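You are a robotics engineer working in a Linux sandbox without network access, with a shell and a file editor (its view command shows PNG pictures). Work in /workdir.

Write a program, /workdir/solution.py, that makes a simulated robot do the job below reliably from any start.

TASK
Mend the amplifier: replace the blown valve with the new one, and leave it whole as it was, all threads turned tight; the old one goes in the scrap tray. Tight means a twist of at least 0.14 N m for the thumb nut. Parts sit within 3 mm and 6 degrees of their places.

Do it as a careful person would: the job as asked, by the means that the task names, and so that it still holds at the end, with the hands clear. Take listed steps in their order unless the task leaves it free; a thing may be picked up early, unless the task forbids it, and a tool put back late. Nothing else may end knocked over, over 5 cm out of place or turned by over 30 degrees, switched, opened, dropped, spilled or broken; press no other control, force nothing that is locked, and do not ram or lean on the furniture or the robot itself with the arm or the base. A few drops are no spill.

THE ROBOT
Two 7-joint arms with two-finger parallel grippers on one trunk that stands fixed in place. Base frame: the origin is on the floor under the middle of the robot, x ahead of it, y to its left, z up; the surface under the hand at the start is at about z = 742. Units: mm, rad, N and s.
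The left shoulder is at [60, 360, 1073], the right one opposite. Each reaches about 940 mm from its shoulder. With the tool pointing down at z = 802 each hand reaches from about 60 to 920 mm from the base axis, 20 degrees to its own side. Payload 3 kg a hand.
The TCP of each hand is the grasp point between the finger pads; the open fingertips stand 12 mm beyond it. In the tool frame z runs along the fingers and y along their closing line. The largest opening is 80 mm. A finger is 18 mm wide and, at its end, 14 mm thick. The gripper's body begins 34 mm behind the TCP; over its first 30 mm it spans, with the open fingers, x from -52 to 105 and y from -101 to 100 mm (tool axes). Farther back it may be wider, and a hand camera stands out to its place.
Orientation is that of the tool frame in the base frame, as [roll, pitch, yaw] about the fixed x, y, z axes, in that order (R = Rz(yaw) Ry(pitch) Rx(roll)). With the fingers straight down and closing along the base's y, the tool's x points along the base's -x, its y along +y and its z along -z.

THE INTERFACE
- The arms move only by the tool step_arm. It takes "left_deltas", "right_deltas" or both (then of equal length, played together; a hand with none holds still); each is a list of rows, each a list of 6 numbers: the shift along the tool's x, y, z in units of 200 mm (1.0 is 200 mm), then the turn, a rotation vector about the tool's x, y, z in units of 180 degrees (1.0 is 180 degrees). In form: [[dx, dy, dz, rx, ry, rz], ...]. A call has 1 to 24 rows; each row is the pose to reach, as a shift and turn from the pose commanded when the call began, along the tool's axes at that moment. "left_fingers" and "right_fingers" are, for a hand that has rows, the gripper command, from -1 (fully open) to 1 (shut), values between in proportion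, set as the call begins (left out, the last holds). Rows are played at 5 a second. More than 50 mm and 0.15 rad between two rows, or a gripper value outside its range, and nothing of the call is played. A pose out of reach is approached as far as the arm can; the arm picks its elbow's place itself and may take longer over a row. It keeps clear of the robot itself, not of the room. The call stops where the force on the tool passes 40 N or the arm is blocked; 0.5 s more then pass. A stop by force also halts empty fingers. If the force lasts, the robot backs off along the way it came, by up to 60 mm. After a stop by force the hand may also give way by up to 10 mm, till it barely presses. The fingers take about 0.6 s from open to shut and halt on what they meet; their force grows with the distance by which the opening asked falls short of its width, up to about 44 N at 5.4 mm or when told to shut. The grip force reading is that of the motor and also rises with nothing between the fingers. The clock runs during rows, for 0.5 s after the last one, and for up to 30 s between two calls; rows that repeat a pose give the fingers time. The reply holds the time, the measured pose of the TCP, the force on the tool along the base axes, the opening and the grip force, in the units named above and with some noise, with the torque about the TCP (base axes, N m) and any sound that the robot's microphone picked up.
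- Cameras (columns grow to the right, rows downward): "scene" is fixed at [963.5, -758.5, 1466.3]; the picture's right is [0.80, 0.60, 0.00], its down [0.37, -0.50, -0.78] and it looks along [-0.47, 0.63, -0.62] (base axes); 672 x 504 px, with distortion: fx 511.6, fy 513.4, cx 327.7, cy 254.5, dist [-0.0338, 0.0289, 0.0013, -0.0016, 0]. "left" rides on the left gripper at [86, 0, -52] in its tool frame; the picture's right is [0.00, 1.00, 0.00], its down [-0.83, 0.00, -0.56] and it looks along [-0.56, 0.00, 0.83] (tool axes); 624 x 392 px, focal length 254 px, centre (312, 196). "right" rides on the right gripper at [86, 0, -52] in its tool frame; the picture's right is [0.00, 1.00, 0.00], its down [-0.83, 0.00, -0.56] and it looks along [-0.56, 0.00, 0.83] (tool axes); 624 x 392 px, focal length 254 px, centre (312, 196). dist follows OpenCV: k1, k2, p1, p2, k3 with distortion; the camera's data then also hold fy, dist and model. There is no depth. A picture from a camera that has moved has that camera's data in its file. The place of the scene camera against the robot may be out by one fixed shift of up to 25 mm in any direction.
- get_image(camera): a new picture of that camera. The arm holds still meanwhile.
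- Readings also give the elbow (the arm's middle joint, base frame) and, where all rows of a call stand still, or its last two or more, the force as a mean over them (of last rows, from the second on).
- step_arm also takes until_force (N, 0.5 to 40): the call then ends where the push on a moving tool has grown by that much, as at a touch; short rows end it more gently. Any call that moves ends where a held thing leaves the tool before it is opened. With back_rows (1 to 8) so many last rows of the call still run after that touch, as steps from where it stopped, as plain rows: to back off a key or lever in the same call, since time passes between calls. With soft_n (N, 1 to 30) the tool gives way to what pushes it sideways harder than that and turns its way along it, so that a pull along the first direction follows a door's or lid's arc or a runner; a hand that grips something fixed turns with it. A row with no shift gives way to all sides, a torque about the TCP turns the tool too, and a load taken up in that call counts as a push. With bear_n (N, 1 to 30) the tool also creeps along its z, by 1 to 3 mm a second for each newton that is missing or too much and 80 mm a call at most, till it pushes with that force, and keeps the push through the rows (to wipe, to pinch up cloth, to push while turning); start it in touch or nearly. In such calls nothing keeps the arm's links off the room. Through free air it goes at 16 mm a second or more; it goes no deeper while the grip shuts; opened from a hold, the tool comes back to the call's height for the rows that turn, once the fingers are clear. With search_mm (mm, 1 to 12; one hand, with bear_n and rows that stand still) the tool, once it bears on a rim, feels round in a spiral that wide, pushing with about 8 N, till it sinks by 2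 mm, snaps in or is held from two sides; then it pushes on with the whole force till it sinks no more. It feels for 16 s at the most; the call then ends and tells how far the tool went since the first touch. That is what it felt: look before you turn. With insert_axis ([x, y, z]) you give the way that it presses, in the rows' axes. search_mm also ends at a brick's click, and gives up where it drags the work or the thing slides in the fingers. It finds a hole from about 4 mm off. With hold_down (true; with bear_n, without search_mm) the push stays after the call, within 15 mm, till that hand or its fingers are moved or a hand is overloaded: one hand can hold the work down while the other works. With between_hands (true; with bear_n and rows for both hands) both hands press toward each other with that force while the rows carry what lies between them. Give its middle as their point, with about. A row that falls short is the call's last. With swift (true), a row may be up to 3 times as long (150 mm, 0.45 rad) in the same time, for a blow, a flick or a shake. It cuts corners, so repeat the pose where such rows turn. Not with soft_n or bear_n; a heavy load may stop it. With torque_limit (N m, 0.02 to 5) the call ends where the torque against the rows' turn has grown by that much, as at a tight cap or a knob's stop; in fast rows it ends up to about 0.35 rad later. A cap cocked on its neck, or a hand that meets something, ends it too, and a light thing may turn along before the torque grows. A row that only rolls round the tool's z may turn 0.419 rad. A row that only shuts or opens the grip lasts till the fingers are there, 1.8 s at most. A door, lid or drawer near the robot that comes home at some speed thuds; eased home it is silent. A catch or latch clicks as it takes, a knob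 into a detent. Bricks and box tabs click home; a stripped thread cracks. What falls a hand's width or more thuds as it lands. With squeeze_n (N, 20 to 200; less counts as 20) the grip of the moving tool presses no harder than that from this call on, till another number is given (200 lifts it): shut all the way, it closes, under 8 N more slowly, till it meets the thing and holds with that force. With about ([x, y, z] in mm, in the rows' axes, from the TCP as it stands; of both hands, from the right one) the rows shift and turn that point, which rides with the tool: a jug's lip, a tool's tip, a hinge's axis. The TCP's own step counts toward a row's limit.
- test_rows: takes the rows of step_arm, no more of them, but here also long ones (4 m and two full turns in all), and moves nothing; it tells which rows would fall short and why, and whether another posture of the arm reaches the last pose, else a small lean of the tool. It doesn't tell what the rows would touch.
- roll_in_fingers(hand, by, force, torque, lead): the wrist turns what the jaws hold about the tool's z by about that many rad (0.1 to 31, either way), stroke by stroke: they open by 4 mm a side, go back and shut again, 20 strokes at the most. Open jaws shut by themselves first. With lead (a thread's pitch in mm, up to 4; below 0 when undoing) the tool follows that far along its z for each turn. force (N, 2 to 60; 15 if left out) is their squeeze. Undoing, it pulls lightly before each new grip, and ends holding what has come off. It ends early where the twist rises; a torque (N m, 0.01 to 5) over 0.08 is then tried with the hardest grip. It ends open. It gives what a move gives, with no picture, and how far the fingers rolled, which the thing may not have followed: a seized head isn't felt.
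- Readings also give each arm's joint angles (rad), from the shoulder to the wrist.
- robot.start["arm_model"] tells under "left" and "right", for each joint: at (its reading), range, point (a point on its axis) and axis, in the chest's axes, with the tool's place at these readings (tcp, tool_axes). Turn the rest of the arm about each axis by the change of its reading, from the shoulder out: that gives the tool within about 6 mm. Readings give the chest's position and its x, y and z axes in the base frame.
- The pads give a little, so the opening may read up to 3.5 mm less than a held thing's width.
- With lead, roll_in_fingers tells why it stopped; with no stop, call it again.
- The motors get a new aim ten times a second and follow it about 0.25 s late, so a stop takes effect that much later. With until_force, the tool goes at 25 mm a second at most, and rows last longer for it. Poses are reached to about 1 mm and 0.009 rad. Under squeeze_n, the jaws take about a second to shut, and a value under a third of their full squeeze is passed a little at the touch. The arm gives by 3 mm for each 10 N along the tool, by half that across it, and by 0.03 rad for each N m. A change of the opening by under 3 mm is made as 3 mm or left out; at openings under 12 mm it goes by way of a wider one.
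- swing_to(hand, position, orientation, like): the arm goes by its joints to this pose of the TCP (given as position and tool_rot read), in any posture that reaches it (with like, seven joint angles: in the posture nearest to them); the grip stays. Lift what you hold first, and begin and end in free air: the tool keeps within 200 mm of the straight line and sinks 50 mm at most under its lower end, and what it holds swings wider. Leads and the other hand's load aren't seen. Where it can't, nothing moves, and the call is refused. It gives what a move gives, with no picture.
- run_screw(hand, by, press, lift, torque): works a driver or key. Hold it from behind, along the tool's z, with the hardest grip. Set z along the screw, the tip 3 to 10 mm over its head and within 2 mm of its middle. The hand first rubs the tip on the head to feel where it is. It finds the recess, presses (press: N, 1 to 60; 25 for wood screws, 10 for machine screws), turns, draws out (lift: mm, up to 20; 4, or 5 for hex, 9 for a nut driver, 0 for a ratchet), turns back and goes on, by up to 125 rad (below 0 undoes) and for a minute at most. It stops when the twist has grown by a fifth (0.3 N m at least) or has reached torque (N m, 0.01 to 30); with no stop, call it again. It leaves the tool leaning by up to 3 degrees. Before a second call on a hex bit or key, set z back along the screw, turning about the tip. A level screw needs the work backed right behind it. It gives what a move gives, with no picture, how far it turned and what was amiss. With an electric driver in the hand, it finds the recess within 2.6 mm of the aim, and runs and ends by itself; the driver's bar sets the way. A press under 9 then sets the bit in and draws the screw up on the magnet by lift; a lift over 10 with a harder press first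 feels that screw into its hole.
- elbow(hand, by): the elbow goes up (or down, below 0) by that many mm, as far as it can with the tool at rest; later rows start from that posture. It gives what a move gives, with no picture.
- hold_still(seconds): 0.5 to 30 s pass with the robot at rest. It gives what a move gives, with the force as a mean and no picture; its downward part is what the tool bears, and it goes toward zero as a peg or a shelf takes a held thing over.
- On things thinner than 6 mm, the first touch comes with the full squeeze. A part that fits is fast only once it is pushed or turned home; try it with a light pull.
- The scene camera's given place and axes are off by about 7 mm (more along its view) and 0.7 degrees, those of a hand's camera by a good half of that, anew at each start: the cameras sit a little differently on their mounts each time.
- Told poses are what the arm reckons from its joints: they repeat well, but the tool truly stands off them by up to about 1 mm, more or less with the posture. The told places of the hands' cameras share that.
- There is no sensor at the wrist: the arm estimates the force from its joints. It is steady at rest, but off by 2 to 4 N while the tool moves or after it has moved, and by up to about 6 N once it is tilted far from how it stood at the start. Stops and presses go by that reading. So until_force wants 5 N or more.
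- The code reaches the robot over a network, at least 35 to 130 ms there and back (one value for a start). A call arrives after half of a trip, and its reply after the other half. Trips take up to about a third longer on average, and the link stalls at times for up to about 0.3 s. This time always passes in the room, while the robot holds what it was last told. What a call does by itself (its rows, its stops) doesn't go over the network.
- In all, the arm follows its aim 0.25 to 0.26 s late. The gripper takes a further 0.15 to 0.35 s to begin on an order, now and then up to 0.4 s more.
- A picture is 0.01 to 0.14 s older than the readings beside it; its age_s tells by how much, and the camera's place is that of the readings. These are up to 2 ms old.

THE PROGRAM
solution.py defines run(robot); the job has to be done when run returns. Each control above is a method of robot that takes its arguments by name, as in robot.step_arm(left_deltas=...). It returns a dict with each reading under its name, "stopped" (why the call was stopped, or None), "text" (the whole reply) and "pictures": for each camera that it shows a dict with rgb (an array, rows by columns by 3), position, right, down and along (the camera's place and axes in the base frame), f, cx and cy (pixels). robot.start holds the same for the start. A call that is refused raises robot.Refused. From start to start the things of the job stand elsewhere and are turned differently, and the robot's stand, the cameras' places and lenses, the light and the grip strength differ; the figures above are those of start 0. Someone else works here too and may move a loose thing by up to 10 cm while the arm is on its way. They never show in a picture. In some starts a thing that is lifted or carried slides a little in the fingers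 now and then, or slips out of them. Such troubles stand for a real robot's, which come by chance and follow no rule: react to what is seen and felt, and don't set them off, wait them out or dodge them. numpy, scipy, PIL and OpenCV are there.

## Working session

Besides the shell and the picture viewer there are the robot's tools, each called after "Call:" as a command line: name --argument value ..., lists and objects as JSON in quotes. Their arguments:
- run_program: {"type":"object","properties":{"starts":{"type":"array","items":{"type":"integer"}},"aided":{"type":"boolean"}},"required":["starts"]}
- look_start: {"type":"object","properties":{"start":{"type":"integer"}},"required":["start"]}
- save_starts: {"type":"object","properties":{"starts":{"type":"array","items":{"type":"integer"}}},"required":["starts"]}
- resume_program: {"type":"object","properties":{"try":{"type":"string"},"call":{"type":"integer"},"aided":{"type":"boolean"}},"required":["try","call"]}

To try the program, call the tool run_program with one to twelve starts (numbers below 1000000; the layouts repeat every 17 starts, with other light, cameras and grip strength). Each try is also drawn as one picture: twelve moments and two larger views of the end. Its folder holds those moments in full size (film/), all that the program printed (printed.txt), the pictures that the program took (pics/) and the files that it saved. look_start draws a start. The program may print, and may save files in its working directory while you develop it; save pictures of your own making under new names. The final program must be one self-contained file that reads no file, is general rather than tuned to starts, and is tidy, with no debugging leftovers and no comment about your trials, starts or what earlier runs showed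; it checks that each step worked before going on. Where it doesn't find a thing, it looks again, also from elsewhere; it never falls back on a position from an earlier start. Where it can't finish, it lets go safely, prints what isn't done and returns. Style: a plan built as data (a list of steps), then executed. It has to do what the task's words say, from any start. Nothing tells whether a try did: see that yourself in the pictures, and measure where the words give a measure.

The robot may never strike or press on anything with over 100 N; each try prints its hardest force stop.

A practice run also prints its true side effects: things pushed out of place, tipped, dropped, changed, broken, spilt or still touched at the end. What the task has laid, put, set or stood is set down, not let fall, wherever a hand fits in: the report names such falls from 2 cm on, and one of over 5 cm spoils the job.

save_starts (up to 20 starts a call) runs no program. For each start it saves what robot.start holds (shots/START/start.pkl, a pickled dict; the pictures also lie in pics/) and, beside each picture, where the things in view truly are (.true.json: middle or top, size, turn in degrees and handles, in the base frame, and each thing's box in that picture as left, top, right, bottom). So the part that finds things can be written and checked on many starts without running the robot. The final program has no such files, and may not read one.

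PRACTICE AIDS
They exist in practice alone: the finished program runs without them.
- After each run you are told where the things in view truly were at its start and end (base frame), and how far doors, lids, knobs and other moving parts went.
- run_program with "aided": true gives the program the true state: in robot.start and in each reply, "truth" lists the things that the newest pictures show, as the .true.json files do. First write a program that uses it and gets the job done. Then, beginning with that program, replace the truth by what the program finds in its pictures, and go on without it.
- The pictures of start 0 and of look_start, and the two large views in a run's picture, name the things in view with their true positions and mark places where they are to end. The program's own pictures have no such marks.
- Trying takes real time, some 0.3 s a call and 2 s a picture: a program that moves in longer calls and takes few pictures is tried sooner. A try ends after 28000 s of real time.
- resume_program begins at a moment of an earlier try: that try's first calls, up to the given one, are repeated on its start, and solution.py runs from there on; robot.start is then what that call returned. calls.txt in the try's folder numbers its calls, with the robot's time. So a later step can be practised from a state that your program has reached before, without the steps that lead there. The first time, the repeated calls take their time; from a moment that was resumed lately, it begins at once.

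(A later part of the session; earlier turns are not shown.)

Call:
run_program --starts '[6,10,12,13,119,120,121,122,123,124,126,127]' --aided true

```text
start 6: the program ran to its end; ended at 697 s after 428 calls; force stops 0; side effects: none; picture: runs/033_start6/film.png
truly, at the start (base frame, mm): valve amplifier middle [760.0, 212.0, 817.0], turned -82.0 degrees; valve cage middle [774.0, 161.0, 856.0], turned -82.0 degrees; new valve middle [582.0, -348.0, 762.0], turned 77.0 degrees; thumb nut middle [765.0, 223.0, 893.0], turned -82.0 degrees; thumb nut middle [782.0, 100.0, 893.0], turned -82.0 degrees; blown valve middle [774.0, 161.0, 842.0], turned -82.0 degrees; scrap tray top [524.0, -178.0, 754.0], turned -21.0 degrees; finger guard middle [616.0, 278.0, 755.0], turned -90.0 degrees; scrap tray middle [524.0, -178.0, 762.0], turned -21.0 degrees; guard rest middle [617.0, 280.0, 747.0], turned -90.0 degrees; pickup ring middle [497.0, 271.0, 744.0], turned -90.0 degrees; pickup ring middle [497.0, 347.0, 744.0], turned -90.0 degrees; tailpiece middle [507.0, 205.0, 747.0], turned -90.0 degrees; polish bottle middle [420.0, -30.0, 792.0], turned -90.0 degrees; plywood job board middle [461.0, -317.0, 754.0], turned -90.0 degrees; fret oil bottle middle [351.0, -30.0, 783.0], turned -90.0 degrees
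truly, at the end (base frame, mm): valve amplifier middle [760.0, 212.0, 817.0], turned -82.0 degrees; valve cage middle [433.0, 135.0, 788.0], turned -31.0 degrees; new valve middle [582.0, -348.0, 762.0], turned 77.0 degrees; thumb nut middle [550.0, 153.0, 746.0], turned 1.0 degrees; thumb nut middle [631.0, 125.0, 746.0], turned 117.0 degrees; blown valve middle [527.0, -178.0, 769.0], turned -109.0 degrees; scrap tray top [524.0, -178.0, 754.0], turned -21.0 degrees; scrap tray middle [524.0, -178.0, 762.0], turned -21.0 degrees; plywood job board middle [461.0, -317.0, 754.0], turned -90.0 degrees; polish bottle middle [420.0, -30.0, 792.0], turned -90.0 degrees; orange duster middle [570.0, 32.0, 762.0], its own corners [[619.0, 64.0, 741.0], [645.0, -8.0, 743.0], [525.0, 62.0, 771.0], [505.0, 105.0, 741.0]], 20% lying open; fret oil bottle middle [351.0, -30.0, 783.0], turned -90.0 degrees; pick tin middle [428.0, 45.0, 770.0], turned -90.0 degrees; wax jar middle [351.0, 45.0, 765.0], turned -90.0 degrees; leaflet middle [849.0, -330.0, 873.0], turned -90.0 degrees; pickup ring middle [497.0, 347.0, 744.0], turned -90.0 degrees
('drop', 'blown valve', 1, 20, 10)
Trouble while I tried to lay the blown valve in the scrap tray: the blown valve slipped out of the left hand.
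The amplifier is mended.

start 10: the program ran to its end; ended at 803 s after 499 calls; force stops 0; side effects: none; picture: runs/033_start10/film.png
truly, at the start (base frame, mm): valve amplifier middle [740.0, 276.0, 817.0], turned -67.0 degrees; valve cage middle [766.0, 231.0, 856.0], turned -67.0 degrees; new valve middle [398.0, -292.0, 765.0], turned 57.0 degrees; thumb nut middle [742.0, 288.0, 893.0], turned -67.0 degrees; thumb nut middle [790.0, 174.0, 893.0], turned -67.0 degrees; blown valve middle [766.0, 231.0, 842.0], turned -67.0 degrees; scrap tray top [359.0, -142.0, 754.0], turned -136.0 degrees; scrap tray middle [359.0, -142.0, 762.0], turned -136.0 degrees; polish bottle middle [370.0, 120.0, 792.0], turned -90.0 degrees; pick tin middle [378.0, 195.0, 770.0], turned -90.0 degrees; plywood job board middle [428.0, -168.0, 754.0], turned -87.0 degrees; tailpiece middle [457.0, 355.0, 747.0], turned -90.0 degrees; fret oil bottle middle [301.0, 120.0, 783.0], turned -90.0 degrees; orange duster middle [520.0, 182.0, 762.0], its own corners [[569.0, 214.0, 741.0], [595.0, 142.0, 743.0], [475.0, 212.0, 771.0], [455.0, 255.0, 741.0]], 20% lying open; wax jar middle [301.0, 195.0, 765.0], turned -90.0 degrees; bridge middle [335.0, 360.0, 746.0], turned -90.0 degrees
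truly, at the end (base frame, mm): valve amplifier middle [740.0, 276.0, 817.0], turned -67.0 degrees; valve cage middle [585.0, 289.0, 788.0], turned -38.0 degrees; new valve middle [398.0, -292.0, 765.0], turned 57.0 degrees; thumb nut middle [622.0, 46.0, 748.0], turned -136.0 degrees; thumb nut middle [648.0, 127.0, 746.0], turned 112.0 degrees; blown valve middle [358.0, -141.0, 769.0], turned -40.0 degrees; scrap tray top [359.0, -142.0, 754.0], turned -136.0 degrees; scrap tray middle [359.0, -142.0, 762.0], turned -136.0 degrees; plywood job board middle [428.0, -168.0, 754.0], turned -87.0 degrees; polish bottle middle [370.0, 120.0, 792.0], turned -90.0 degrees; fret oil bottle middle [301.0, 120.0, 783.0], turned -90.0 degrees; covered pickup middle [335.0, 421.0, 753.0], turned -90.0 degrees; pick tin middle [378.0, 195.0, 770.0], turned -90.0 degrees; pickup ring middle [447.0, 497.0, 744.0], turned -90.0 degrees; pickup ring middle [447.0, 421.0, 744.0], turned -90.0 degrees; wax jar middle [301.0, 195.0, 765.0], turned -90.0 degrees
('lie', 'scrap tray', 1, (0, 120), 10)
Trouble while I tried to lay the blown valve in the scrap tray: the blown valve does not lie in the scrap tray.
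The amplifier is mended.

start 12: the program ran to its end; ended at 1346 s after 865 calls; force stops 0; side effects: none; picture: runs/033_start12/film.png
truly, at the start (base frame, mm): valve amplifier middle [716.0, -4.0, 817.0], turned -87.0 degrees; valve cage middle [725.0, -55.0, 856.0], turned -87.0 degrees; new valve middle [362.0, -706.0, 765.0], turned -126.0 degrees; thumb nut middle [722.0, 7.0, 893.0], turned -87.0 degrees; thumb nut middle [728.0, -117.0, 893.0], turned -87.0 degrees; blown valve middle [725.0, -55.0, 842.0], turned -87.0 degrees; scrap tray top [571.0, -536.0, 753.0], turned 14.0 degrees; plywood job board middle [451.0, -489.0, 754.0], turned -88.0 degrees; scrap tray middle [572.0, -536.0, 761.0], turned 14.0 degrees; finger guard middle [566.0, 128.0, 755.0], turned -90.0 degrees; leaflet middle [799.0, -480.0, 873.0], turned -90.0 degrees; guard rest middle [567.0, 130.0, 747.0], turned -90.0 degrees
truly, at the end (base frame, mm): valve amplifier middle [715.0, -4.0, 817.0], turned -88.0 degrees; valve cage middle [723.0, -56.0, 856.0], turned -88.0 degrees; new valve middle [724.0, -56.0, 842.0], turned -89.0 degrees; thumb nut middle [721.0, 6.0, 893.0], turned 51.0 degrees; thumb nut middle [726.0, -118.0, 893.0], turned -90.0 degrees; blown valve middle [589.0, -557.0, 767.0], turned 104.0 degrees; scrap tray top [571.0, -536.0, 753.0], turned 14.0 degrees; plywood job board middle [451.0, -489.0, 754.0], turned -88.0 degrees; scrap tray middle [572.0, -536.0, 761.0], turned 14.0 degrees; polish bottle middle [370.0, -180.0, 792.0], turned -90.0 degrees; fret oil bottle middle [301.0, -180.0, 783.0], turned -90.0 degrees
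('drop', 'thumb nut', 1, 8, 17)
Trouble while I tried to put the far thumb nut aside: the thumb nut slipped out of the right hand.
The amplifier is mended.

start 13: the program ran to its end; ended at 1617 s after 1036 calls; force stops 0; side effects: none; picture: runs/033_start13/film.png
truly, at the start (base frame, mm): valve amplifier middle [770.0, -71.0, 817.0], turned -130.0 degrees; valve cage middle [742.0, -115.0, 856.0], turned -130.0 degrees; new valve middle [558.0, -619.0, 765.0], turned 179.0 degrees; thumb nut middle [782.0, -68.0, 893.0], turned -130.0 degrees; thumb nut middle [702.0, -163.0, 893.0], turned -130.0 degrees; blown valve middle [742.0, -115.0, 842.0], turned -130.0 degrees; scrap tray top [407.0, -638.0, 754.0], turned -33.0 degrees; polish bottle middle [370.0, -280.0, 792.0], turned -90.0 degrees; fret oil bottle middle [301.0, -280.0, 783.0], turned -90.0 degrees; pick tin middle [378.0, -205.0, 770.0], turned -90.0 degrees; wax jar middle [301.0, -205.0, 765.0], turned -90.0 degrees; orange duster middle [520.0, -218.0, 762.0], its own corners [[569.0, -186.0, 741.0], [595.0, -258.0, 743.0], [475.0, -188.0, 771.0], [455.0, -145.0, 741.0]], 20% lying open; plywood job board middle [497.0, -583.0, 754.0], turned -86.0 degrees
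truly, at the end (base frame, mm): valve amplifier middle [769.0, -72.0, 817.0], turned -131.0 degrees; valve cage middle [741.0, -116.0, 856.0], turned -131.0 degrees; new valve middle [740.0, -116.0, 842.0], turned -130.0 degrees; thumb nut middle [781.0, -69.0, 893.0], turned -49.0 degrees; thumb nut middle [700.0, -163.0, 893.0], turned -21.0 degrees; blown valve middle [409.0, -633.0, 769.0], turned -114.0 degrees; scrap tray top [407.0, -638.0, 754.0], turned -33.0 degrees; polish bottle middle [370.0, -280.0, 792.0], turned -90.0 degrees; scrap tray middle [407.0, -638.0, 762.0], turned -33.0 degrees; fret oil bottle middle [301.0, -280.0, 783.0], turned -90.0 degrees; plywood job board middle [497.0, -583.0, 754.0], turned -86.0 degrees; pick tin middle [378.0, -205.0, 770.0], turned -90.0 degrees; wax jar middle [301.0, -205.0, 765.0], turned -90.0 degrees; orange duster middle [521.0, -217.0, 760.0], its own corners [[572.0, -182.0, 741.0], [595.0, -257.0, 742.0], [475.0, -185.0, 768.0], [454.0, -146.0, 741.0]], 19% lying open
('drop', 'thumb nut', 1, 45, 17)
Trouble while I tried to put the far thumb nut aside: the thumb nut slipped out of the right hand.
Trouble while I tried to start the near thumb nut: the thumb nut slipped out of the right hand.
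Trouble while I tried to start the near thumb nut: the thumb nut slipped out of the right hand.
The amplifier is mended.

start 119: the program ran to its end; ended at 1105 s after 693 calls; force stops 0; side effects: none; picture: runs/033_start119/film.png
truly, at the start (base frame, mm): valve amplifier middle [765.0, 165.0, 817.0], turned -59.0 degrees; valve cage middle [798.0, 124.0, 856.0], turned -59.0 degrees; new valve middle [465.0, -335.0, 765.0], turned -154.0 degrees; thumb nut middle [766.0, 177.0, 893.0], turned -59.0 degrees; thumb nut middle [830.0, 71.0, 893.0], turned -59.0 degrees; blown valve middle [798.0, 124.0, 842.0], turned -59.0 degrees; scrap tray top [523.0, -465.0, 754.0], turned 107.0 degrees; polish bottle middle [370.0, -80.0, 792.0], turned -90.0 degrees; plywood job board middle [469.0, -378.0, 754.0], turned -94.0 degrees; orange duster middle [520.0, -18.0, 762.0], its own corners [[569.0, 14.0, 741.0], [595.0, -58.0, 743.0], [475.0, 12.0, 771.0], [455.0, 55.0, 741.0]], 20% lying open; fret oil bottle middle [301.0, -80.0, 783.0], turned -90.0 degrees; pick tin middle [378.0, -5.0, 770.0], turned -90.0 degrees; finger guard middle [566.0, 229.0, 755.0], turned -90.0 degrees; scrap tray middle [523.0, -465.0, 762.0], turned 107.0 degrees; guard rest middle [567.0, 230.0, 747.0], turned -90.0 degrees; leaflet middle [799.0, -380.0, 873.0], turned -90.0 degrees
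truly, at the end (base frame, mm): valve amplifier middle [764.0, 164.0, 817.0], turned -59.0 degrees; valve cage middle [796.0, 123.0, 856.0], turned -59.0 degrees; new valve middle [797.0, 124.0, 842.0], turned -58.0 degrees; thumb nut middle [829.0, 71.0, 899.0], turned -89.0 degrees; blown valve middle [528.0, -464.0, 769.0], turned 24.0 degrees; scrap tray top [523.0, -465.0, 754.0], turned 107.0 degrees; finger guard middle [566.0, 229.0, 755.0], turned -90.0 degrees; guard rest middle [567.0, 230.0, 747.0], turned -90.0 degrees; orange duster middle [520.0, -17.0, 761.0], its own corners [[569.0, 14.0, 741.0], [595.0, -58.0, 743.0], [472.0, 12.0, 771.0], [453.0, 54.0, 741.0]], 20% lying open; scrap tray middle [523.0, -465.0, 762.0], turned 107.0 degrees; plywood job board middle [469.0, -378.0, 754.0], turned -94.0 degrees; tailpiece middle [457.0, 155.0, 747.0], turned -90.0 degrees; pickup ring middle [447.0, 221.0, 744.0], turned -90.0 degrees
('none', None, None, None, 15)
The amplifier is mended.

start 120: the program ran to its end; ended at 1029 s after 636 calls; force stops 0; side effects: none; picture: runs/033_start120/film.png
truly, at the start (base frame, mm): valve amplifier middle [756.0, 161.0, 817.0], turned -78.0 degrees; valve cage middle [774.0, 111.0, 856.0], turned -78.0 degrees; new valve middle [523.0, -326.0, 765.0], turned -88.0 degrees; thumb nut middle [761.0, 172.0, 893.0], turned -78.0 degrees; thumb nut middle [786.0, 51.0, 893.0], turned -78.0 degrees; blown valve middle [774.0, 111.0, 842.0], turned -78.0 degrees; scrap tray top [410.0, -284.0, 754.0], turned 31.0 degrees; finger guard middle [566.0, 328.0, 755.0], turned -90.0 degrees; guard rest middle [567.0, 330.0, 747.0], turned -90.0 degrees; tailpiece middle [457.0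, 255.0, 747.0], turned -90.0 degrees; pickup ring middle [447.0, 321.0, 744.0], turned -90.0 degrees; orange duster middle [520.0, 82.0, 762.0], its own corners [[569.0, 114.0, 741.0], [595.0, 42.0, 743.0], [475.0, 112.0, 771.0], [455.0, 155.0, 741.0]], 20% lying open; pickup ring middle [447.0, 397.0, 744.0], turned -90.0 degrees; leaflet middle [799.0, -280.0, 873.0], turned -90.0 degrees; scrap tray middle [410.0, -284.0, 762.0], turned 31.0 degrees; plywood job board middle [437.0, -282.0, 754.0], turned -95.0 degrees
truly, at the end (base frame, mm): valve amplifier middle [756.0, 161.0, 817.0], turned -78.0 degrees; valve cage middle [773.0, 111.0, 856.0], turned -79.0 degrees; new valve middle [772.0, 111.0, 842.0], turned -77.0 degrees; thumb nut middle [785.0, 50.0, 899.0], turned -112.0 degrees; blown valve middle [408.0, -278.0, 769.0], turned 113.0 degrees; scrap tray top [410.0, -284.0, 754.0], turned 31.0 degrees; orange duster middle [520.0, 82.0, 762.0], its own corners [[569.0, 114.0, 741.0], [595.0, 42.0, 743.0], [475.0, 112.0, 771.0], [455.0, 155.0, 741.0]], 20% lying open; leaflet middle [799.0, -280.0, 873.0], turned -90.0 degrees; finger guard middle [566.0, 328.0, 755.0], turned -90.0 degrees; scrap tray middle [410.0, -284.0, 762.0], turned 31.0 degrees; guard rest middle [567.0, 330.0, 747.0], turned -90.0 degrees; plywood job board middle [437.0, -282.0, 754.0], turned -95.0 degrees; maple caddy middle [435.0, -658.0, 753.0], turned -90.0 degrees; tailpiece middle [457.0, 255.0, 747.0], turned -90.0 degrees; pick tin middle [378.0, 95.0, 770.0], turned -90.0 degrees; polish bottle middle [370.0, 20.0, 792.0], turned -90.0 degrees
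('none', None, None, None, 15)
The amplifier is mended.

start 121: the program ran to its end; ended at 966 s after 620 calls; force stops 0; side effects: none; picture: runs/033_start121/film.png
truly, at the start (base frame, mm): valve amplifier middle [754.0, 34.0, 817.0], turned -125.0 degrees; valve cage middle [730.0, -13.0, 856.0], turned -125.0 degrees; new valve middle [419.0, -395.0, 765.0], turned -30.0 degrees; thumb nut middle [765.0, 38.0, 893.0], turned -125.0 degrees; thumb nut middle [695.0, -64.0, 893.0], turned -125.0 degrees; blown valve middle [730.0, -13.0, 842.0], turned -125.0 degrees; scrap tray top [575.0, -537.0, 752.0], turned -9.0 degrees; finger guard middle [566.0, 129.0, 755.0], turned -90.0 degrees; polish bottle middle [370.0, -180.0, 792.0], turned -90.0 degrees; guard rest middle [567.0, 130.0, 747.0], turned -90.0 degrees; fret oil bottle middle [301.0, -180.0, 783.0], turned -90.0 degrees; pick tin middle [378.0, -105.0, 770.0], turned -90.0 degrees; orange duster middle [520.0, -118.0, 762.0], its own corners [[569.0, -86.0, 741.0], [595.0, -158.0, 743.0], [475.0, -88.0, 771.0], [455.0, -45.0, 741.0]], 20% lying open; pickup ring middle [447.0, 121.0, 744.0], turned -90.0 degrees; pickup ring middle [447.0, 197.0, 744.0], turned -90.0 degrees; tailpiece middle [457.0, 55.0, 747.0], turned -90.0 degrees
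truly, at the end (base frame, mm): valve amplifier middle [753.0, 34.0, 817.0], turned -125.0 degrees; valve cage middle [730.0, -13.0, 856.0], turned -125.0 degrees; new valve middle [730.0, -13.0, 842.0], turned -124.0 degrees; thumb nut middle [765.0, 38.0, 899.0], turned -63.0 degrees; thumb nut middle [694.0, -64.0, 893.0], turned -107.0 degrees; blown valve middle [590.0, -516.0, 766.0], turned 77.0 degrees; scrap tray top [575.0, -537.0, 752.0], turned -9.0 degrees; finger guard middle [566.0, 129.0, 755.0], turned -90.0 degrees; guard rest middle [567.0, 130.0, 747.0], turned -90.0 degrees; orange duster middle [520.0, -118.0, 762.0], its own corners [[569.0, -86.0, 741.0], [595.0, -158.0, 743.0], [475.0, -88.0, 771.0], [455.0, -45.0, 741.0]], 20% lying open; tailpiece middle [457.0, 55.0, 747.0], turned -90.0 degrees; plywood job board middle [455.0, -475.0, 754.0], turned -91.0 degrees; pickup ring middle [447.0, 121.0, 744.0], turned -90.0 degrees; scrap tray middle [576.0, -537.0, 760.0], turned -9.0 degrees; pickup ring middle [447.0, 197.0, 744.0], turned -90.0 degrees; polish bottle middle [370.0, -180.0, 792.0], turned -90.0 degrees
('none', None, None, None, 15)
The amplifier is mended.

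start 122: the program ran to its end; ended at 1251 s after 782 calls; force stops 0; side effects: none; picture: runs/033_start122/film.png
truly, at the start (base frame, mm): valve amplifier middle [793.0, 145.0, 817.0], turned -116.0 degrees; valve cage middle [777.0, 95.0, 856.0], turned -116.0 degrees; new valve middle [417.0, -618.0, 762.0], turned -40.0 degrees; thumb nut middle [804.0, 151.0, 893.0], turned -116.0 degrees; thumb nut middle [751.0, 39.0, 893.0], turned -116.0 degrees; blown valve middle [777.0, 95.0, 842.0], turned -116.0 degrees; scrap tray top [461.0, -254.0, 754.0], turned -2.0 degrees; finger guard middle [566.0, 229.0, 755.0], turned -90.0 degrees; guard rest middle [567.0, 230.0, 747.0], turned -90.0 degrees; leaflet middle [799.0, -380.0, 873.0], turned -90.0 degrees; tailpiece middle [457.0, 155.0, 747.0], turned -90.0 degrees; pickup ring middle [447.0, 221.0, 744.0], turned -90.0 degrees; pickup ring middle [447.0, 297.0, 744.0], turned -90.0 degrees; orange duster middle [520.0, -18.0, 762.0], its own corners [[569.0, 14.0, 741.0], [595.0, -58.0, 743.0], [475.0, 12.0, 771.0], [455.0, 55.0, 741.0]], 20% lying open; scrap tray middle [461.0, -254.0, 762.0], turned -2.0 degrees; covered pickup middle [335.0, 221.0, 753.0], turned -90.0 degrees
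truly, at the end (base frame, mm): valve amplifier middle [792.0, 146.0, 817.0], turned -116.0 degrees; valve cage middle [775.0, 96.0, 856.0], turned -116.0 degrees; new valve middle [775.0, 96.0, 842.0], turned -115.0 degrees; thumb nut middle [803.0, 151.0, 899.0], turned -164.0 degrees; thumb nut middle [748.0, 40.0, 893.0], turned -115.0 degrees; blown valve middle [465.0, -249.0, 769.0], turned 82.0 degrees; scrap tray top [461.0, -254.0, 754.0], turned -2.0 degrees; finger guard middle [566.0, 229.0, 755.0], turned -90.0 degrees; guard rest middle [567.0, 230.0, 747.0], turned -90.0 degrees; plywood job board middle [422.0, -378.0, 754.0], turned -89.0 degrees; orange duster middle [520.0, -18.0, 762.0], its own corners [[569.0, 14.0, 741.0], [595.0, -58.0, 743.0], [475.0, 12.0, 771.0], [455.0, 55.0, 741.0]], 20% lying open; tailpiece middle [457.0, 155.0, 747.0], turned -90.0 degrees; pickup ring middle [447.0, 221.0, 744.0], turned -90.0 degrees; scrap tray middle [461.0, -254.0, 762.0], turned -2.0 degrees; pickup ring middle [447.0, 297.0, 744.0], turned -90.0 degrees
('none', None, None, None, 15)
Trouble while I tried to start the far thumb nut: the left hand missed the thumb nut.
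The amplifier is mended.

start 123: the program ran to its end; ended at 1172 s after 704 calls; force stops 0; side effects: none; picture: runs/033_start123/film.png
truly, at the start (base frame, mm): valve amplifier middle [785.0, 163.0, 817.0], turned -80.0 degrees; valve cage middle [801.0, 113.0, 856.0], turned -80.0 degrees; new valve middle [432.0, -194.0, 765.0], turned 53.0 degrees; thumb nut middle [790.0, 175.0, 893.0], turned -80.0 degrees; thumb nut middle [812.0, 52.0, 893.0], turned -80.0 degrees; blown valve middle [801.0, 113.0, 842.0], turned -80.0 degrees; scrap tray top [498.0, -317.0, 754.0], turned -147.0 degrees; finger guard middle [566.0, 328.0, 755.0], turned -90.0 degrees; scrap tray middle [498.0, -317.0, 762.0], turned -147.0 degrees; polish bottle middle [370.0, 20.0, 792.0], turned -90.0 degrees; guard rest middle [567.0, 330.0, 747.0], turned -90.0 degrees; plywood job board middle [405.0, -289.0, 754.0], turned -86.0 degrees; orange duster middle [520.0, 82.0, 762.0], its own corners [[569.0, 114.0, 741.0], [595.0, 42.0, 743.0], [475.0, 112.0, 771.0], [455.0, 155.0, 741.0]], 20% lying open; leaflet middle [799.0, -280.0, 873.0], turned -90.0 degrees; tailpiece middle [457.0, 255.0, 747.0], turned -90.0 degrees; fret oil bottle middle [301.0, 20.0, 783.0], turned -90.0 degrees
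truly, at the end (base frame, mm): valve amplifier middle [784.0, 163.0, 817.0], turned -80.0 degrees; valve cage middle [800.0, 112.0, 856.0], turned -81.0 degrees; new valve middle [800.0, 113.0, 842.0], turned -80.0 degrees; thumb nut middle [789.0, 174.0, 893.0], turned 2.0 degrees; thumb nut middle [810.0, 52.0, 899.0], turned 158.0 degrees; blown valve middle [497.0, -313.0, 769.0], turned 118.0 degrees; scrap tray top [498.0, -317.0, 754.0], turned -147.0 degrees; orange duster middle [520.0, 82.0, 761.0], its own corners [[569.0, 114.0, 741.0], [595.0, 42.0, 743.0], [473.0, 113.0, 771.0], [454.0, 155.0, 741.0]], 20% lying open; leaflet middle [799.0, -280.0, 873.0], turned -90.0 degrees; scrap tray middle [498.0, -317.0, 762.0], turned -147.0 degrees; plywood job board middle [405.0, -289.0, 754.0], turned -86.0 degrees; finger guard middle [566.0, 328.0, 755.0], turned -90.0 degrees; maple caddy middle [435.0, -658.0, 753.0], turned -90.0 degrees; guard rest middle [567.0, 330.0, 747.0], turned -90.0 degrees; tailpiece middle [457.0, 255.0, 747.0], turned -90.0 degrees
('none', None, None, None, 15)
Trouble while I tried to start the far thumb nut: the left hand missed the thumb nut.
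The amplifier is mended.

start 124: the program ran to its end; ended at 1075 s after 700 calls; force stops 0; side effects: none; picture: runs/033_start124/film.png
truly, at the start (base frame, mm): valve amplifier middle [747.0, 50.0, 817.0], turned -111.0 degrees; valve cage middle [735.0, -1.0, 856.0], turned -111.0 degrees; new valve middle [627.0, -413.0, 758.0], turned -179.0 degrees; thumb nut middle [758.0, 57.0, 893.0], turned -111.0 degrees; thumb nut middle [712.0, -59.0, 893.0], turned -111.0 degrees; blown valve middle [735.0, -1.0, 842.0], turned -111.0 degrees; scrap tray top [376.0, -388.0, 754.0], turned 40.0 degrees; finger guard middle [566.0, 228.0, 755.0], turned -90.0 degrees; leaflet middle [799.0, -380.0, 873.0], turned -90.0 degrees; guard rest middle [567.0, 230.0, 747.0], turned -90.0 degrees; tailpiece middle [457.0, 155.0, 747.0], turned -90.0 degrees; pickup ring middle [447.0, 221.0, 744.0], turned -90.0 degrees; pickup ring middle [447.0, 297.0, 744.0], turned -90.0 degrees; plywood job board middle [455.0, -382.0, 754.0], turned -99.0 degrees
truly, at the end (base frame, mm): valve amplifier middle [747.0, 49.0, 817.0], turned -112.0 degrees; valve cage middle [735.0, -2.0, 856.0], turned -112.0 degrees; new valve middle [735.0, -2.0, 842.0], turned -115.0 degrees; thumb nut middle [757.0, 56.0, 893.0], turned -117.0 degrees; thumb nut middle [712.0, -59.0, 899.0], turned 108.0 degrees; blown valve middle [374.0, -381.0, 769.0], turned 122.0 degrees; scrap tray top [376.0, -388.0, 754.0], turned 40.0 degrees; orange duster middle [520.0, -18.0, 761.0], its own corners [[569.0, 15.0, 741.0], [595.0, -58.0, 743.0], [473.0, 12.0, 771.0], [455.0, 55.0, 741.0]], 20% lying open; leaflet middle [799.0, -380.0, 873.0], turned -90.0 degrees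; scrap tray middle [376.0, -388.0, 762.0], turned 40.0 degrees; finger guard middle [566.0, 228.0, 755.0], turned -90.0 degrees; plywood job board middle [455.0, -382.0, 754.0], turned -99.0 degrees; polish bottle middle [370.0, -80.0, 792.0], turned -90.0 degrees; guard rest middle [567.0, 230.0, 747.0], turned -90.0 degrees; pick tin middle [378.0, -5.0, 770.0], turned -90.0 degrees; tailpiece middle [457.0, 155.0, 747.0], turned -90.0 degrees
('none', None, None, None, 15)
The amplifier is mended.

start 126: the program ran to its end; ended at 1206 s after 765 calls; force stops 0; side effects: none; picture: runs/033_start126/film.png
truly, at the start (base frame, mm): valve amplifier middle [786.0, -107.0, 817.0], turned -107.0 degrees; valve cage middle [778.0, -159.0, 856.0], turned -107.0 degrees; new valve middle [373.0, -698.0, 765.0], turned 114.0 degrees; thumb nut middle [796.0, -99.0, 893.0], turned -107.0 degrees; thumb nut middle [760.0, -218.0, 893.0], turned -107.0 degrees; blown valve middle [778.0, -159.0, 842.0], turned -107.0 degrees; scrap tray top [485.0, -553.0, 754.0], turned 176.0 degrees; polish bottle middle [370.0, -280.0, 792.0], turned -90.0 degrees; fret oil bottle middle [301.0, -280.0, 783.0], turned -90.0 degrees; pick tin middle [378.0, -205.0, 770.0], turned -90.0 degrees; wax jar middle [301.0, -205.0, 765.0], turned -90.0 degrees; scrap tray middle [485.0, -553.0, 762.0], turned 176.0 degrees; orange duster middle [520.0, -218.0, 762.0], its own corners [[569.0, -186.0, 741.0], [595.0, -258.0, 743.0], [475.0, -188.0, 771.0], [455.0, -145.0, 741.0]], 20% lying open; plywood job board middle [413.0, -590.0, 754.0], turned -92.0 degrees; finger guard middle [566.0, 29.0, 755.0], turned -90.0 degrees; guard rest middle [567.0, 30.0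, 747.0], turned -90.0 degrees
truly, at the end (base frame, mm): valve amplifier middle [786.0, -107.0, 817.0], turned -107.0 degrees; valve cage middle [777.0, -158.0, 856.0], turned -107.0 degrees; new valve middle [777.0, -159.0, 842.0], turned -107.0 degrees; thumb nut middle [795.0, -100.0, 899.0], turned -129.0 degrees; thumb nut middle [759.0, -218.0, 893.0], turned -19.0 degrees; blown valve middle [485.0, -547.0, 769.0], turned -84.0 degrees; scrap tray top [485.0, -553.0, 754.0], turned 176.0 degrees; finger guard middle [566.0, 29.0, 755.0], turned -90.0 degrees; guard rest middle [567.0, 30.0, 747.0], turned -90.0 degrees; orange duster middle [520.0, -218.0, 762.0], its own corners [[569.0, -186.0, 741.0], [595.0, -258.0, 743.0], [475.0, -188.0, 771.0], [455.0, -145.0, 741.0]], 20% lying open; tailpiece middle [457.0, -45.0, 747.0], turned -90.0 degrees; pickup ring middle [447.0, 21.0, 744.0], turned -90.0 degrees; pickup ring middle [447.0, 97.0, 744.0], turned -90.0 degrees
('none', None, None, None, 15)
Trouble while I tried to put the far thumb nut aside: the thumb nut slipped out of the right hand.
The amplifier is mended.

start 127: the program ran to its end; ended at 1094 s after 662 calls; force stops 0; side effects: none; picture: runs/033_start127/film.png
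truly, at the start (base frame, mm): valve amplifier middle [779.0, 173.0, 817.0], turned -63.0 degrees; valve cage middle [809.0, 130.0, 856.0], turned -63.0 degrees; new valve middle [489.0, -305.0, 765.0], turned -145.0 degrees; thumb nut middle [781.0, 185.0, 893.0], turned -63.0 degrees; thumb nut middle [838.0, 75.0, 893.0], turned -63.0 degrees; blown valve middle [809.0, 130.0, 842.0], turned -63.0 degrees; scrap tray top [574.0, -144.0, 751.0], turned -95.0 degrees; finger guard middle [566.0, 328.0, 755.0], turned -90.0 degrees; guard rest middle [567.0, 330.0, 747.0], turned -90.0 degrees; tailpiece middle [457.0, 255.0, 747.0], turned -90.0 degrees; pickup ring middle [447.0, 321.0, 744.0], turned -90.0 degrees; orange duster middle [520.0, 82.0, 762.0], its own corners [[569.0, 114.0, 741.0], [595.0, 42.0, 743.0], [475.0, 112.0, 771.0], [455.0, 155.0, 741.0]], 20% lying open; scrap tray middle [575.0, -144.0, 759.0], turned -95.0 degrees; pickup ring middle [447.0, 397.0, 744.0], turned -90.0 degrees; polish bottle middle [370.0, 20.0, 792.0], turned -90.0 degrees; plywood job board middle [433.0, -284.0, 754.0], turned -93.0 degrees
truly, at the end (base frame, mm): valve amplifier middle [780.0, 173.0, 817.0], turned -63.0 degrees; valve cage middle [810.0, 129.0, 856.0], turned -63.0 degrees; new valve middle [810.0, 130.0, 842.0], turned -64.0 degrees; thumb nut middle [838.0, 75.0, 899.0], turned -143.0 degrees; blown valve middle [600.0, -146.0, 764.0], turned -6.0 degrees; scrap tray top [574.0, -144.0, 751.0], turned -95.0 degrees; orange duster middle [520.0, 82.0, 762.0], its own corners [[569.0, 114.0, 741.0], [595.0, 42.0, 743.0], [475.0, 112.0, 771.0], [455.0, 155.0, 741.0]], 20% lying open; leaflet middle [799.0, -280.0, 873.0], turned -90.0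 degrees; scrap tray middle [575.0, -144.0, 759.0], turned -95.0 degrees; plywood job board middle [433.0, -284.0, 754.0], turned -93.0 degrees; maple caddy middle [435.0, -658.0, 753.0], turned -90.0 degrees; finger guard middle [566.0, 328.0, 755.0], turned -90.0 degrees; guard rest middle [567.0, 330.0, 747.0], turned -90.0 degrees
('none', None, None, None, 15)
The amplifier is mended.
```

```bash
cd /workdir; for s in 122 123; do echo == $s; grep -n -A22 "^14 start the far" runs/033_start$s/log.txt | cut -c1-260; done
```

```text
== 122
99:14 start the far thumb nut (call 682, pic 48, t 1100.6) q2 0.049 -0.368
100-    [686 p49] follow: <[774.8  96.6   0. ] -115.9> cage [([775.0, 96.0, 856.0], -116.0, 0)] nuts [([639.0, 198.0, 746.0], -153.0, 0), ([748.0, 40.0, 893.0], -115.0, 0)] new [([775.0, 96.0, 842.0], -115.0, 0)]
101-    [700 p52] fit_nut: (<[638.7 199.4 753. ] 0.0>, 0.98)
102-    [700 p52] fit_nut: (<[638.3 199.3 753. ] 0.0>, 0.99)
103-    [700 p52] fit_nut: (<[638.2 198.9 753. ] 0.0>, 0.99)
104-    [700 p52] fit_loose: thumb nut (<[638.6 199.1 746.5] 0.0>, 0.99) floor 740.0 truth [([639.0, 198.0, 746.0], -153.0, 0)]
105-    [700 p52] examine: thumb nut guess <[638.8 198.1 747.2] 74.6> -> <[638.6 199.1 746.5] 0.0>
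106-    [701] grasp left thumb nut at [638.6 199.1 755.5] yaw -15 z-axis [   0.    0. -100.] middle [0. 0. 9.] lean -0 w 22.0 cost (1.70)
107-    [715 p52] shut: l [638.3 199.2 756.1] d[-0.3  0.1  0.6] F[0.6, 0.4, -0.2] w0.0/0.0
108-   !! Trouble the left hand missed the thumb nut | take:883 < grasp:1254 < grasp:1917 < pick:1240 < take_nut:1518 < <lambda>:1544
109-      l [638.3 199.2 756.1] d[-0.3  0.1  0.6] F[0.6, 0.4, -0.2] w0.0/0.0 [0.033, 0.7, 0.225, 1.976, -0.311, 0.499, 0.22]
110-      r [ 380.6 -470.4 1100.9] d[ 0.6 -0.4  0.9] F[-0.5, 1.9, -1.5] w49.9/0.0 [0.094, -0.74, -0.368, 2.621, -0.257, 1.232, -0.094]
111-      truth {'thumb nut': [([667.0, 287.0, 746.0], -153.0, 0), ([748.0, 40.0, 893.0], -115.0, 0)], 'valve cage': [([775.0, 96.0, 856.0], -116.0, 0)], 'new valve': [([775.0, 96.0, 842.0], -115.0, 0)], 'blown valve': [([465.0, -249.0, 769.0], 82.0, 92)], 'sc
112-Trouble while I tried to start the far thumb nut: the left hand missed the thumb nut.
113:14 start the far thumb nut (call 721, pic 55, t 1155.6) q2 0.295 -0.361
114-    [725 p56] follow: <[774.7  96.4   0. ] -115.9> cage [([775.0, 96.0, 856.0], -116.0, 0)] nuts [([667.0, 287.0, 746.0], -153.0, 0), ([748.0, 40.0, 893.0], -115.0, 0)] new [([775.0, 96.0, 842.0], -115.0, 0)]
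115-    [728 p57] follow: <[774.7  96.4   0. ] -115.9> cage [([775.0, 96.0, 856.0], -116.0, 0)] nuts [([667.0, 287.0, 746.0], -153.0, 0), ([748.0, 40.0, 893.0], -115.0, 0)] new [([775.0, 96.0, 842.0], -115.0, 0)]
116-    [737 p60] sightings: thumb nut ((<[662.4 289.  751. ] 0.0 t90>, 0.93), (<[303.4 -67.2 751. ] 260.0 t90>, 0.77), (<[523.6  -2.7 751. ] 204.0 t90>, 0.66))
117-    [737 p60] sightings: thumb nut ((<[666.9 289.2 746.5] 0.0>, 0.96), (<[303.  -69.1 751. ] 18.0 t90>, 0.80), (<[302.8 -69.6 751. ] 20.0 t90>, 0.80))
118-    [737 p60] sightings: thumb nut ((<[664.9 285.7 751. ] 122.0 t90>, 0.93))
119-    [751 p63] fit_nut: (<[666.5 288.5 753. ] 0.0>, 0.97)
120-    [751 p63] fit_nut: (<[666.  288.7 753. ] 0.0>, 1.00)
121-    [751 p63] fit_nut: (<[666.  288.1 753. ] 0.0>, 0.99)
122-    [751 p63] fit_loose: thumb nut (<[666.3 288.3 746.5] 0.0>, 1.00) floor 740.0 truth [([667.0, 287.0, 746.0], -153.0, 0)]
123-    [751 p63] examine: thumb nut guess <[666.9 289.2 746.5] 0.0> -> <[666.3 288.3 746.5] 0.0>
124-    [752] grasp left thumb nut at [666.3 288.3 755.5] yaw -75 z-axis [   0.    0. -100.] middle [0. 0. 9.] lean -0 w 22.0 cost (4.11)
125-    [766 p63] take: l [666.  288.6 756.2] d[-0.3  0.3  0.7] F[0.6, 0.8, -0.5] w20.9/22.2
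126-    [777 p63] lower: 0.8 l [802.9 151.6 909.3] d[ 1.  -0.6  0. ] F[2.4, -1.0, 0.5] w20.4/25.6
127-    [780] is_free False d 1.1 rises [0.0] [802.2 152.2 905.2] l [802.8 151.4 908.8] d[ 0.9 -0.8  1.1] F[4.8, -2.5, 0.9] w20.4/25.2
128-The amplifier is mended.
129-END 782 63 1251.1
== 123
89:14 start the far thumb nut (call 607, pic 43, t 1032.2) q2 -0.023 -0.141
90-    [611 p44] follow: <[800.6 112.7   0. ] -80.3> cage [([800.0, 112.0, 856.0], -81.0, 0)] nuts [([789.0, 174.0, 893.0], 2.0, 0), ([657.0, 26.0, 746.0], -119.0, 0)] new [([800.0, 113.0, 842.0], -80.0, 0)]
91-    [625 p47] fit_nut: (<[658.4  26.4 753. ] 0.0>, 0.98)
92-    [625 p47] fit_nut: (<[658.1  26.7 753. ] 0.0>, 0.99)
93-    [625 p47] fit_nut: (<[657.6  26.3 753. ] 0.0>, 1.00)
94-    [625 p47] fit_loose: thumb nut (<[658.1  26.2 746.5] 0.0>, 1.00) floor 740.0 truth [([657.0, 26.0, 746.0], -119.0, 0)]
95-    [625 p47] examine: thumb nut guess <[656.7  26.6 746.4] 90.9> -> <[658.1  26.2 746.5] 0.0>
96-    [626] grasp left thumb nut at [657.1  26.2 755.4] yaw 0 z-axis [ 14.   0. -99.] middle [0.3 0.  9. ] lean 8 w 22.0 cost (2.04)
97-    [640 p47] shut: l [657.   25.9 755.6] d[-0.1 -0.3  0.2] F[-1.2, -1.0, -0.4] w0.0/29.1
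98-   !! Trouble the left hand missed the thumb nut | take:883 < grasp:1254 < grasp:1917 < pick:1240 < take_nut:1518 < <lambda>:1544
99-      l [657.   25.9 755.6] d[-0.1 -0.3  0.2] F[-1.2, -1.0, -0.4] w0.0/29.1 [0.405, 0.841, 0.113, 1.709, -0.321, 0.489, 0.757]
100-      r [ 379.7 -470.5 1100.2] d[-0.3 -0.5  0.2] F[-1.3, -0.8, 1.0] w50.3/0.1 [-0.169, -0.7, -0.141, 2.634, -0.101, 1.203, -0.239]
101-      truth {'thumb nut': [([789.0, 174.0, 893.0], 2.0, 0), ([638.0, 114.0, 746.0], -119.0, 0)], 'valve cage': [([800.0, 112.0, 856.0], -81.0, 0)], 'new valve': [([800.0, 113.0, 842.0], -80.0, 0)], 'blown valve': [([497.0, -313.0, 769.0], 118.0, 92)], 'scr
102-Trouble while I tried to start the far thumb nut: the left hand missed the thumb nut.
103:14 start the far thumb nut (call 646, pic 50, t 1085.9) q2 0.183 -0.14
104-    [650 p51] follow: <[800.4 112.8   0. ] -80.4> cage [([800.0, 112.0, 856.0], -81.0, 0)] nuts [([789.0, 174.0, 893.0], 2.0, 0), ([638.0, 114.0, 746.0], -119.0, 0)] new [([800.0, 113.0, 842.0], -80.0, 0)]
105-    [653 p52] follow: <[800.5 112.8   0. ] -80.4> cage [([800.0, 112.0, 856.0], -81.0, 0)] nuts [([789.0, 174.0, 893.0], 2.0, 0), ([638.0, 114.0, 746.0], -119.0, 0)] new [([800.0, 113.0, 842.0], -80.0, 0)]
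106-    [662 p55] sightings: thumb nut ((<[636.8 114.1 751. ] 346.0 t90>, 0.95))
107-    [662 p55] sightings: thumb nut ((<[313.4  25.7 751. ] 186.0 t90>, 0.79))
108-    [662 p55] sightings: thumb nut ((<[638.1 111.8 751. ] 166.0 t90>, 0.93), (<[562.  122.3 751. ] 344.0 t90>, 0.46))
109-    [676 p58] fit_nut: (<[639.4 113.7 753. ] 0.0>, 0.98)
110-    [676 p58] fit_nut: (<[639.  113.9 753. ] 0.0>, 0.99)
111-    [676 p58] fit_nut: (<[638.9 113.7 753. ] 0.0>, 0.99)
112-    [676 p58] fit_loose: thumb nut (<[639.1 113.6 746.5] 0.0>, 0.99) floor 740.0 truth [([638.0, 114.0, 746.0], -119.0, 0)]
113-    [676 p58] examine: thumb nut guess <[636.8 114.1 751. ] 346.0 t90> -> <[639.1 113.6 746.5] 0.0>
114-    [677] grasp left thumb nut at [638.1 113.6 755.4] yaw 0 z-axis [ 14.   0. -99.] middle [0.3 0.  9. ] lean 8 w 22.0 cost (2.47)
115-    [691 p58] take: l [637.4 113.6 755.4] d[-0.7  0.  -0. ] F[-1.2, -0.5, 1.8] w21.1/21.8
116-    [699 p58] lower: 0.1 l [809.6  51.7 908.5] d[-0.3  0.5  0. ] F[0.1, -0.4, 1.1] w21.2/22.2
117-    [702] is_free False d 1.0 rises [0.1] [810.5  51.6 904.5] l [809.9  52.2 908.1] d[-0.8 -0.5  1.1] F[-4.3, -1.7, 0.9] w21.2/22.4
118-The amplifier is mended.
119-END 704 58 1171.8
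```

```bash
cd /workdir; for s in 12 13; do echo == $s; grep -E "^[0-9]+ |!!|fallen|grasp|DROP|STOP|heard|ELBOW" runs/033_start$s/log.txt | cut -c1-200; done
```

```text
== 12
0 look over the bench (call 0, pic 0, t 0) q2 0.063 -0.007
1 measure the amplifier (call 15, pic 5, t 18.6) q2 0.072 -0.271
2 unscrew the far thumb nut (call 33, pic 10, t 44.3) q2 -0.291 0.244
3 put the far thumb nut aside (call 115, pic 11, t 178.8) q2 -0.291 0.548
    [117] DROP ('drop', 'thumb nut', 1, 8, 17) r [701.7   5.8 918.1] d[-0.1 -0.6 -0.6] F[-0.7, -0.9, -0.7] w20.9/24.9
      [118] heard: thud
   !! Trouble the thumb nut slipped out of the right hand | check_hold:786 < play:2001 < move:804 < park_nut:1531 < park_nut_if_in_reach:1536 < wrapped:1967
3 put the far thumb nut aside (call 126, pic 14, t 189.9) q2 -0.291 0.641
    [153] grasp left thumb nut at [662.9   0.7 810.8] yaw -150 z-axis [ 75.  43. -50.] middle [-4.6  0.   9.6] lean -60 w 22.0 cost (15.63)
4 unscrew the near thumb nut (call 173, pic 21, t 270.3) q2 0.222 0.258
5 put the near thumb nut aside (call 258, pic 22, t 415.5) q2 -0.154 0.88
6 put the cage aside (call 265, pic 22, t 430.1) q2 -0.154 0.634
    [269] grasp right cage at [724.  -55.2 893. ] yaw -267 z-axis [   0.    0. -100.] middle [ 0.  0. 37.] lean 0 w 46.0 cost ()
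7 lay the blown valve in the scrap tray (call 291, pic 24, t 472.0) q2 -0.154 0.724
    [295] grasp right blown valve at [724.2 -55.3 868.5] yaw 3 z-axis [   0.    0. -100.] middle [ 0.  0. 27.] lean 0 w 29.0 cost ()
      [303] heard: pop
8 gather the far thumb nut, if it fell (call 389, pic 31, t 621.4) q2 -0.038 0.482
9 gather the near thumb nut, if it fell (call 389, pic 31, t 621.4) q2 -0.038 0.482
10 fit the new valve (call 389, pic 31, t 621.4) q2 -0.038 0.482
    [405] grasp right new valve at [ 348.8 -696.3  766. ] yaw -36 z-axis [   6.   -4. -100.] middle [-19.  -0.   2.] lean -90 w 29.0 cost (3.92)
      [525] heard: snap
11 put the cage back (call 546, pic 40, t 845.0) q2 0.045 0.525
    [564] grasp right cage at [594.2 -36.2 825. ] yaw 1 z-axis [   0.    0. -100.] middle [ 0.  0. 37.] lean -0 w 46.0 cost (1.84)
12 start the near thumb nut (call 604, pic 46, t 924.5) q2 0.045 0.761
    [623] grasp right thumb nut at [ 629.4 -253.6  757.5] yaw 15 z-axis [   0.    0. -100.] middle [0. 0. 9.] lean -0 w 22.0 cost (1.67)
13 screw the near thumb nut tight (call 650, pic 50, t 990.5) q2 0.045 0.152
14 start the far thumb nut (call 737, pic 55, t 1134.5) q2 0.045 0.499
    [756] grasp right thumb nut at [591.2  34.6 755.5] yaw 15 z-axis [   0.    0. -100.] middle [0. 0. 9.] lean -0 w 22.0 cost (3.95)
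15 screw the far thumb nut tight (call 781, pic 59, t 1199.7) q2 0.045 0.059
16 take the hands clear (call 863, pic 64, t 1341.3) q2 0.045 0.4
== 13
0 look over the bench (call 0, pic 0, t 0) q2 -0.014 -0.044
1 measure the amplifier (call 15, pic 5, t 14.0) q2 0.627 -0.358
2 unscrew the far thumb nut (call 34, pic 10, t 42.7) q2 0.14 0.017
3 put the far thumb nut aside (call 116, pic 11, t 176.6) q2 0.14 0.38
    [118] DROP ('drop', 'thumb nut', 1, 45, 17) r [751.2 -43.4 918.3] d[ 0.  -0.9 -1.4] F[0.9, -1.5, 0.9] w20.4/24.5
      [119] heard: thud
   !! Trouble the thumb nut slipped out of the right hand | check_hold:786 < play:2001 < move:804 < park_nut:1531 < park_nut_if_in_reach:1536 < wrapped:1967
3 put the far thumb nut aside (call 127, pic 14, t 187.7) q2 0.138 0.436
The fallen thumb nut has to wait till the amplifier is open: the hand has no room beside the thumb nut.
4 unscrew the near thumb nut (call 150, pic 21, t 222.4) q2 0.138 0.393
5 put the near thumb nut aside (call 228, pic 22, t 354.7) q2 0.138 0.424
6 put the cage aside (call 235, pic 22, t 368.7) q2 0.138 0.6
    [240] grasp right cage at [ 741.1 -115.6  893. ] yaw 49 z-axis [   0.    0. -100.] middle [ 0.  0. 37.] lean 0 w 46.0 cost ()
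7 lay the blown valve in the scrap tray (call 257, pic 24, t 410.4) q2 0.138 0.126
    [261] grasp right blown valve at [ 741.2 -115.4  868.5] yaw -40 z-axis [   0.    0. -100.] middle [ 0.  0. 27.] lean 0 w 29.0 cost ()
      [269] heard: pop
8 gather the far thumb nut, if it fell (call 345, pic 31, t 550.4) q2 0.22 -0.517
    [377] grasp right thumb nut at [748.4 -41.7 816.1] yaw 12 z-axis [ 29. -10. -95.] middle [ 1.9  1.2 14.1] lean 15 w 22.0 cost (37.21)
9 gather the near thumb nut, if it fell (call 394, pic 38, t 632.1) q2 0.22 0.0
10 fit the new valve (call 394, pic 38, t 632.1) q2 0.22 0.0
    [410] grasp right new valve at [ 556.9 -601.4  766.9] yaw -86 z-axis [   0.   -4. -100.] middle [-19.  -0.   2.] lean -90 w 29.0 cost (1.89)
      [521] heard: snap
11 put the cage back (call 552, pic 47, t 859.7) q2 0.304 -0.19
    [570] grasp right cage at [657.4  18.5 825. ] yaw -58 z-axis [   0.    0. -100.] middle [ 0.  0. 37.] lean -0 w 46.0 cost (2.34)
12 start the near thumb nut (call 611, pic 53, t 940.4) q2 0.304 0.044
    [630] grasp right thumb nut at [584.7 -80.8 755.5] yaw -60 z-axis [   0.    0. -100.] middle [0. 0. 9.] lean -0 w 22.0 cost (2.65)
      [646] heard: thud
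      [646] STOP stopped in row 6 (right hand): the held thing left the tool; the commanded pose is now the measured one
   !! Trouble the thumb nut slipped out of the right hand | check_hold:786 < play:776 < play:2002 < rise:827 < travel:846 < start_nut:1549 < wrapped:1967
12 start the near thumb nut (call 652, pic 60, t 995.2) q2 0.304 -0.218
    [682] grasp right thumb nut at [ 566.8 -126.4  757.1] yaw 28 z-axis [ 44.  23. -87.] middle [-1.7 -0.   8. ] lean -60 w 22.0 cost (14.26)
    [714] grasp right thumb nut at [ 557.1 -105.4  755.5] yaw 30 z-axis [   0.    0. -100.] middle [0. 0. 9.] lean -0 w 22.0 cost (1.62)
      [724] STOP stopped in row 6 (right hand): the held thing left the tool; the commanded pose is now the measured one
   !! Trouble the thumb nut slipped out of the right hand | check_hold:786 < play:776 < play:2002 < rise:827 < pick:1242 < take_nut:1518 < <lambda>:1544
12 start the near thumb nut (call 730, pic 74, t 1118.7) q2 0.3 -0.12
    [761] grasp right thumb nut at [ 567.5 -121.6  757.8] yaw -226 z-axis [-18.  19. -97.] middle [-1.9  0.   7.5] lean -75 w 22.0 cost (17.94)
    [793] grasp right thumb nut at [ 555.3 -103.1  755.5] yaw 30 z-axis [   0.    0. -100.] middle [0. 0. 9.] lean -0 w 22.0 cost (1.62)
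13 screw the near thumb nut tight (call 823, pic 85, t 1261.7) q2 0.3 -0.459
14 start the far thumb nut (call 905, pic 90, t 1402.0) q2 0.3 0.012
    [924] grasp right thumb nut at [ 648.1 -224.1  755.5] yaw 60 z-axis [   0.    0. -100.] middle [0. 0. 9.] lean -0 w 22.0 cost (3.45)
15 screw the far thumb nut tight (call 951, pic 94, t 1468.9) q2 0.3 -0.464
16 take the hands clear (call 1033, pic 99, t 1610.5) q2 0.3 -0.038
```

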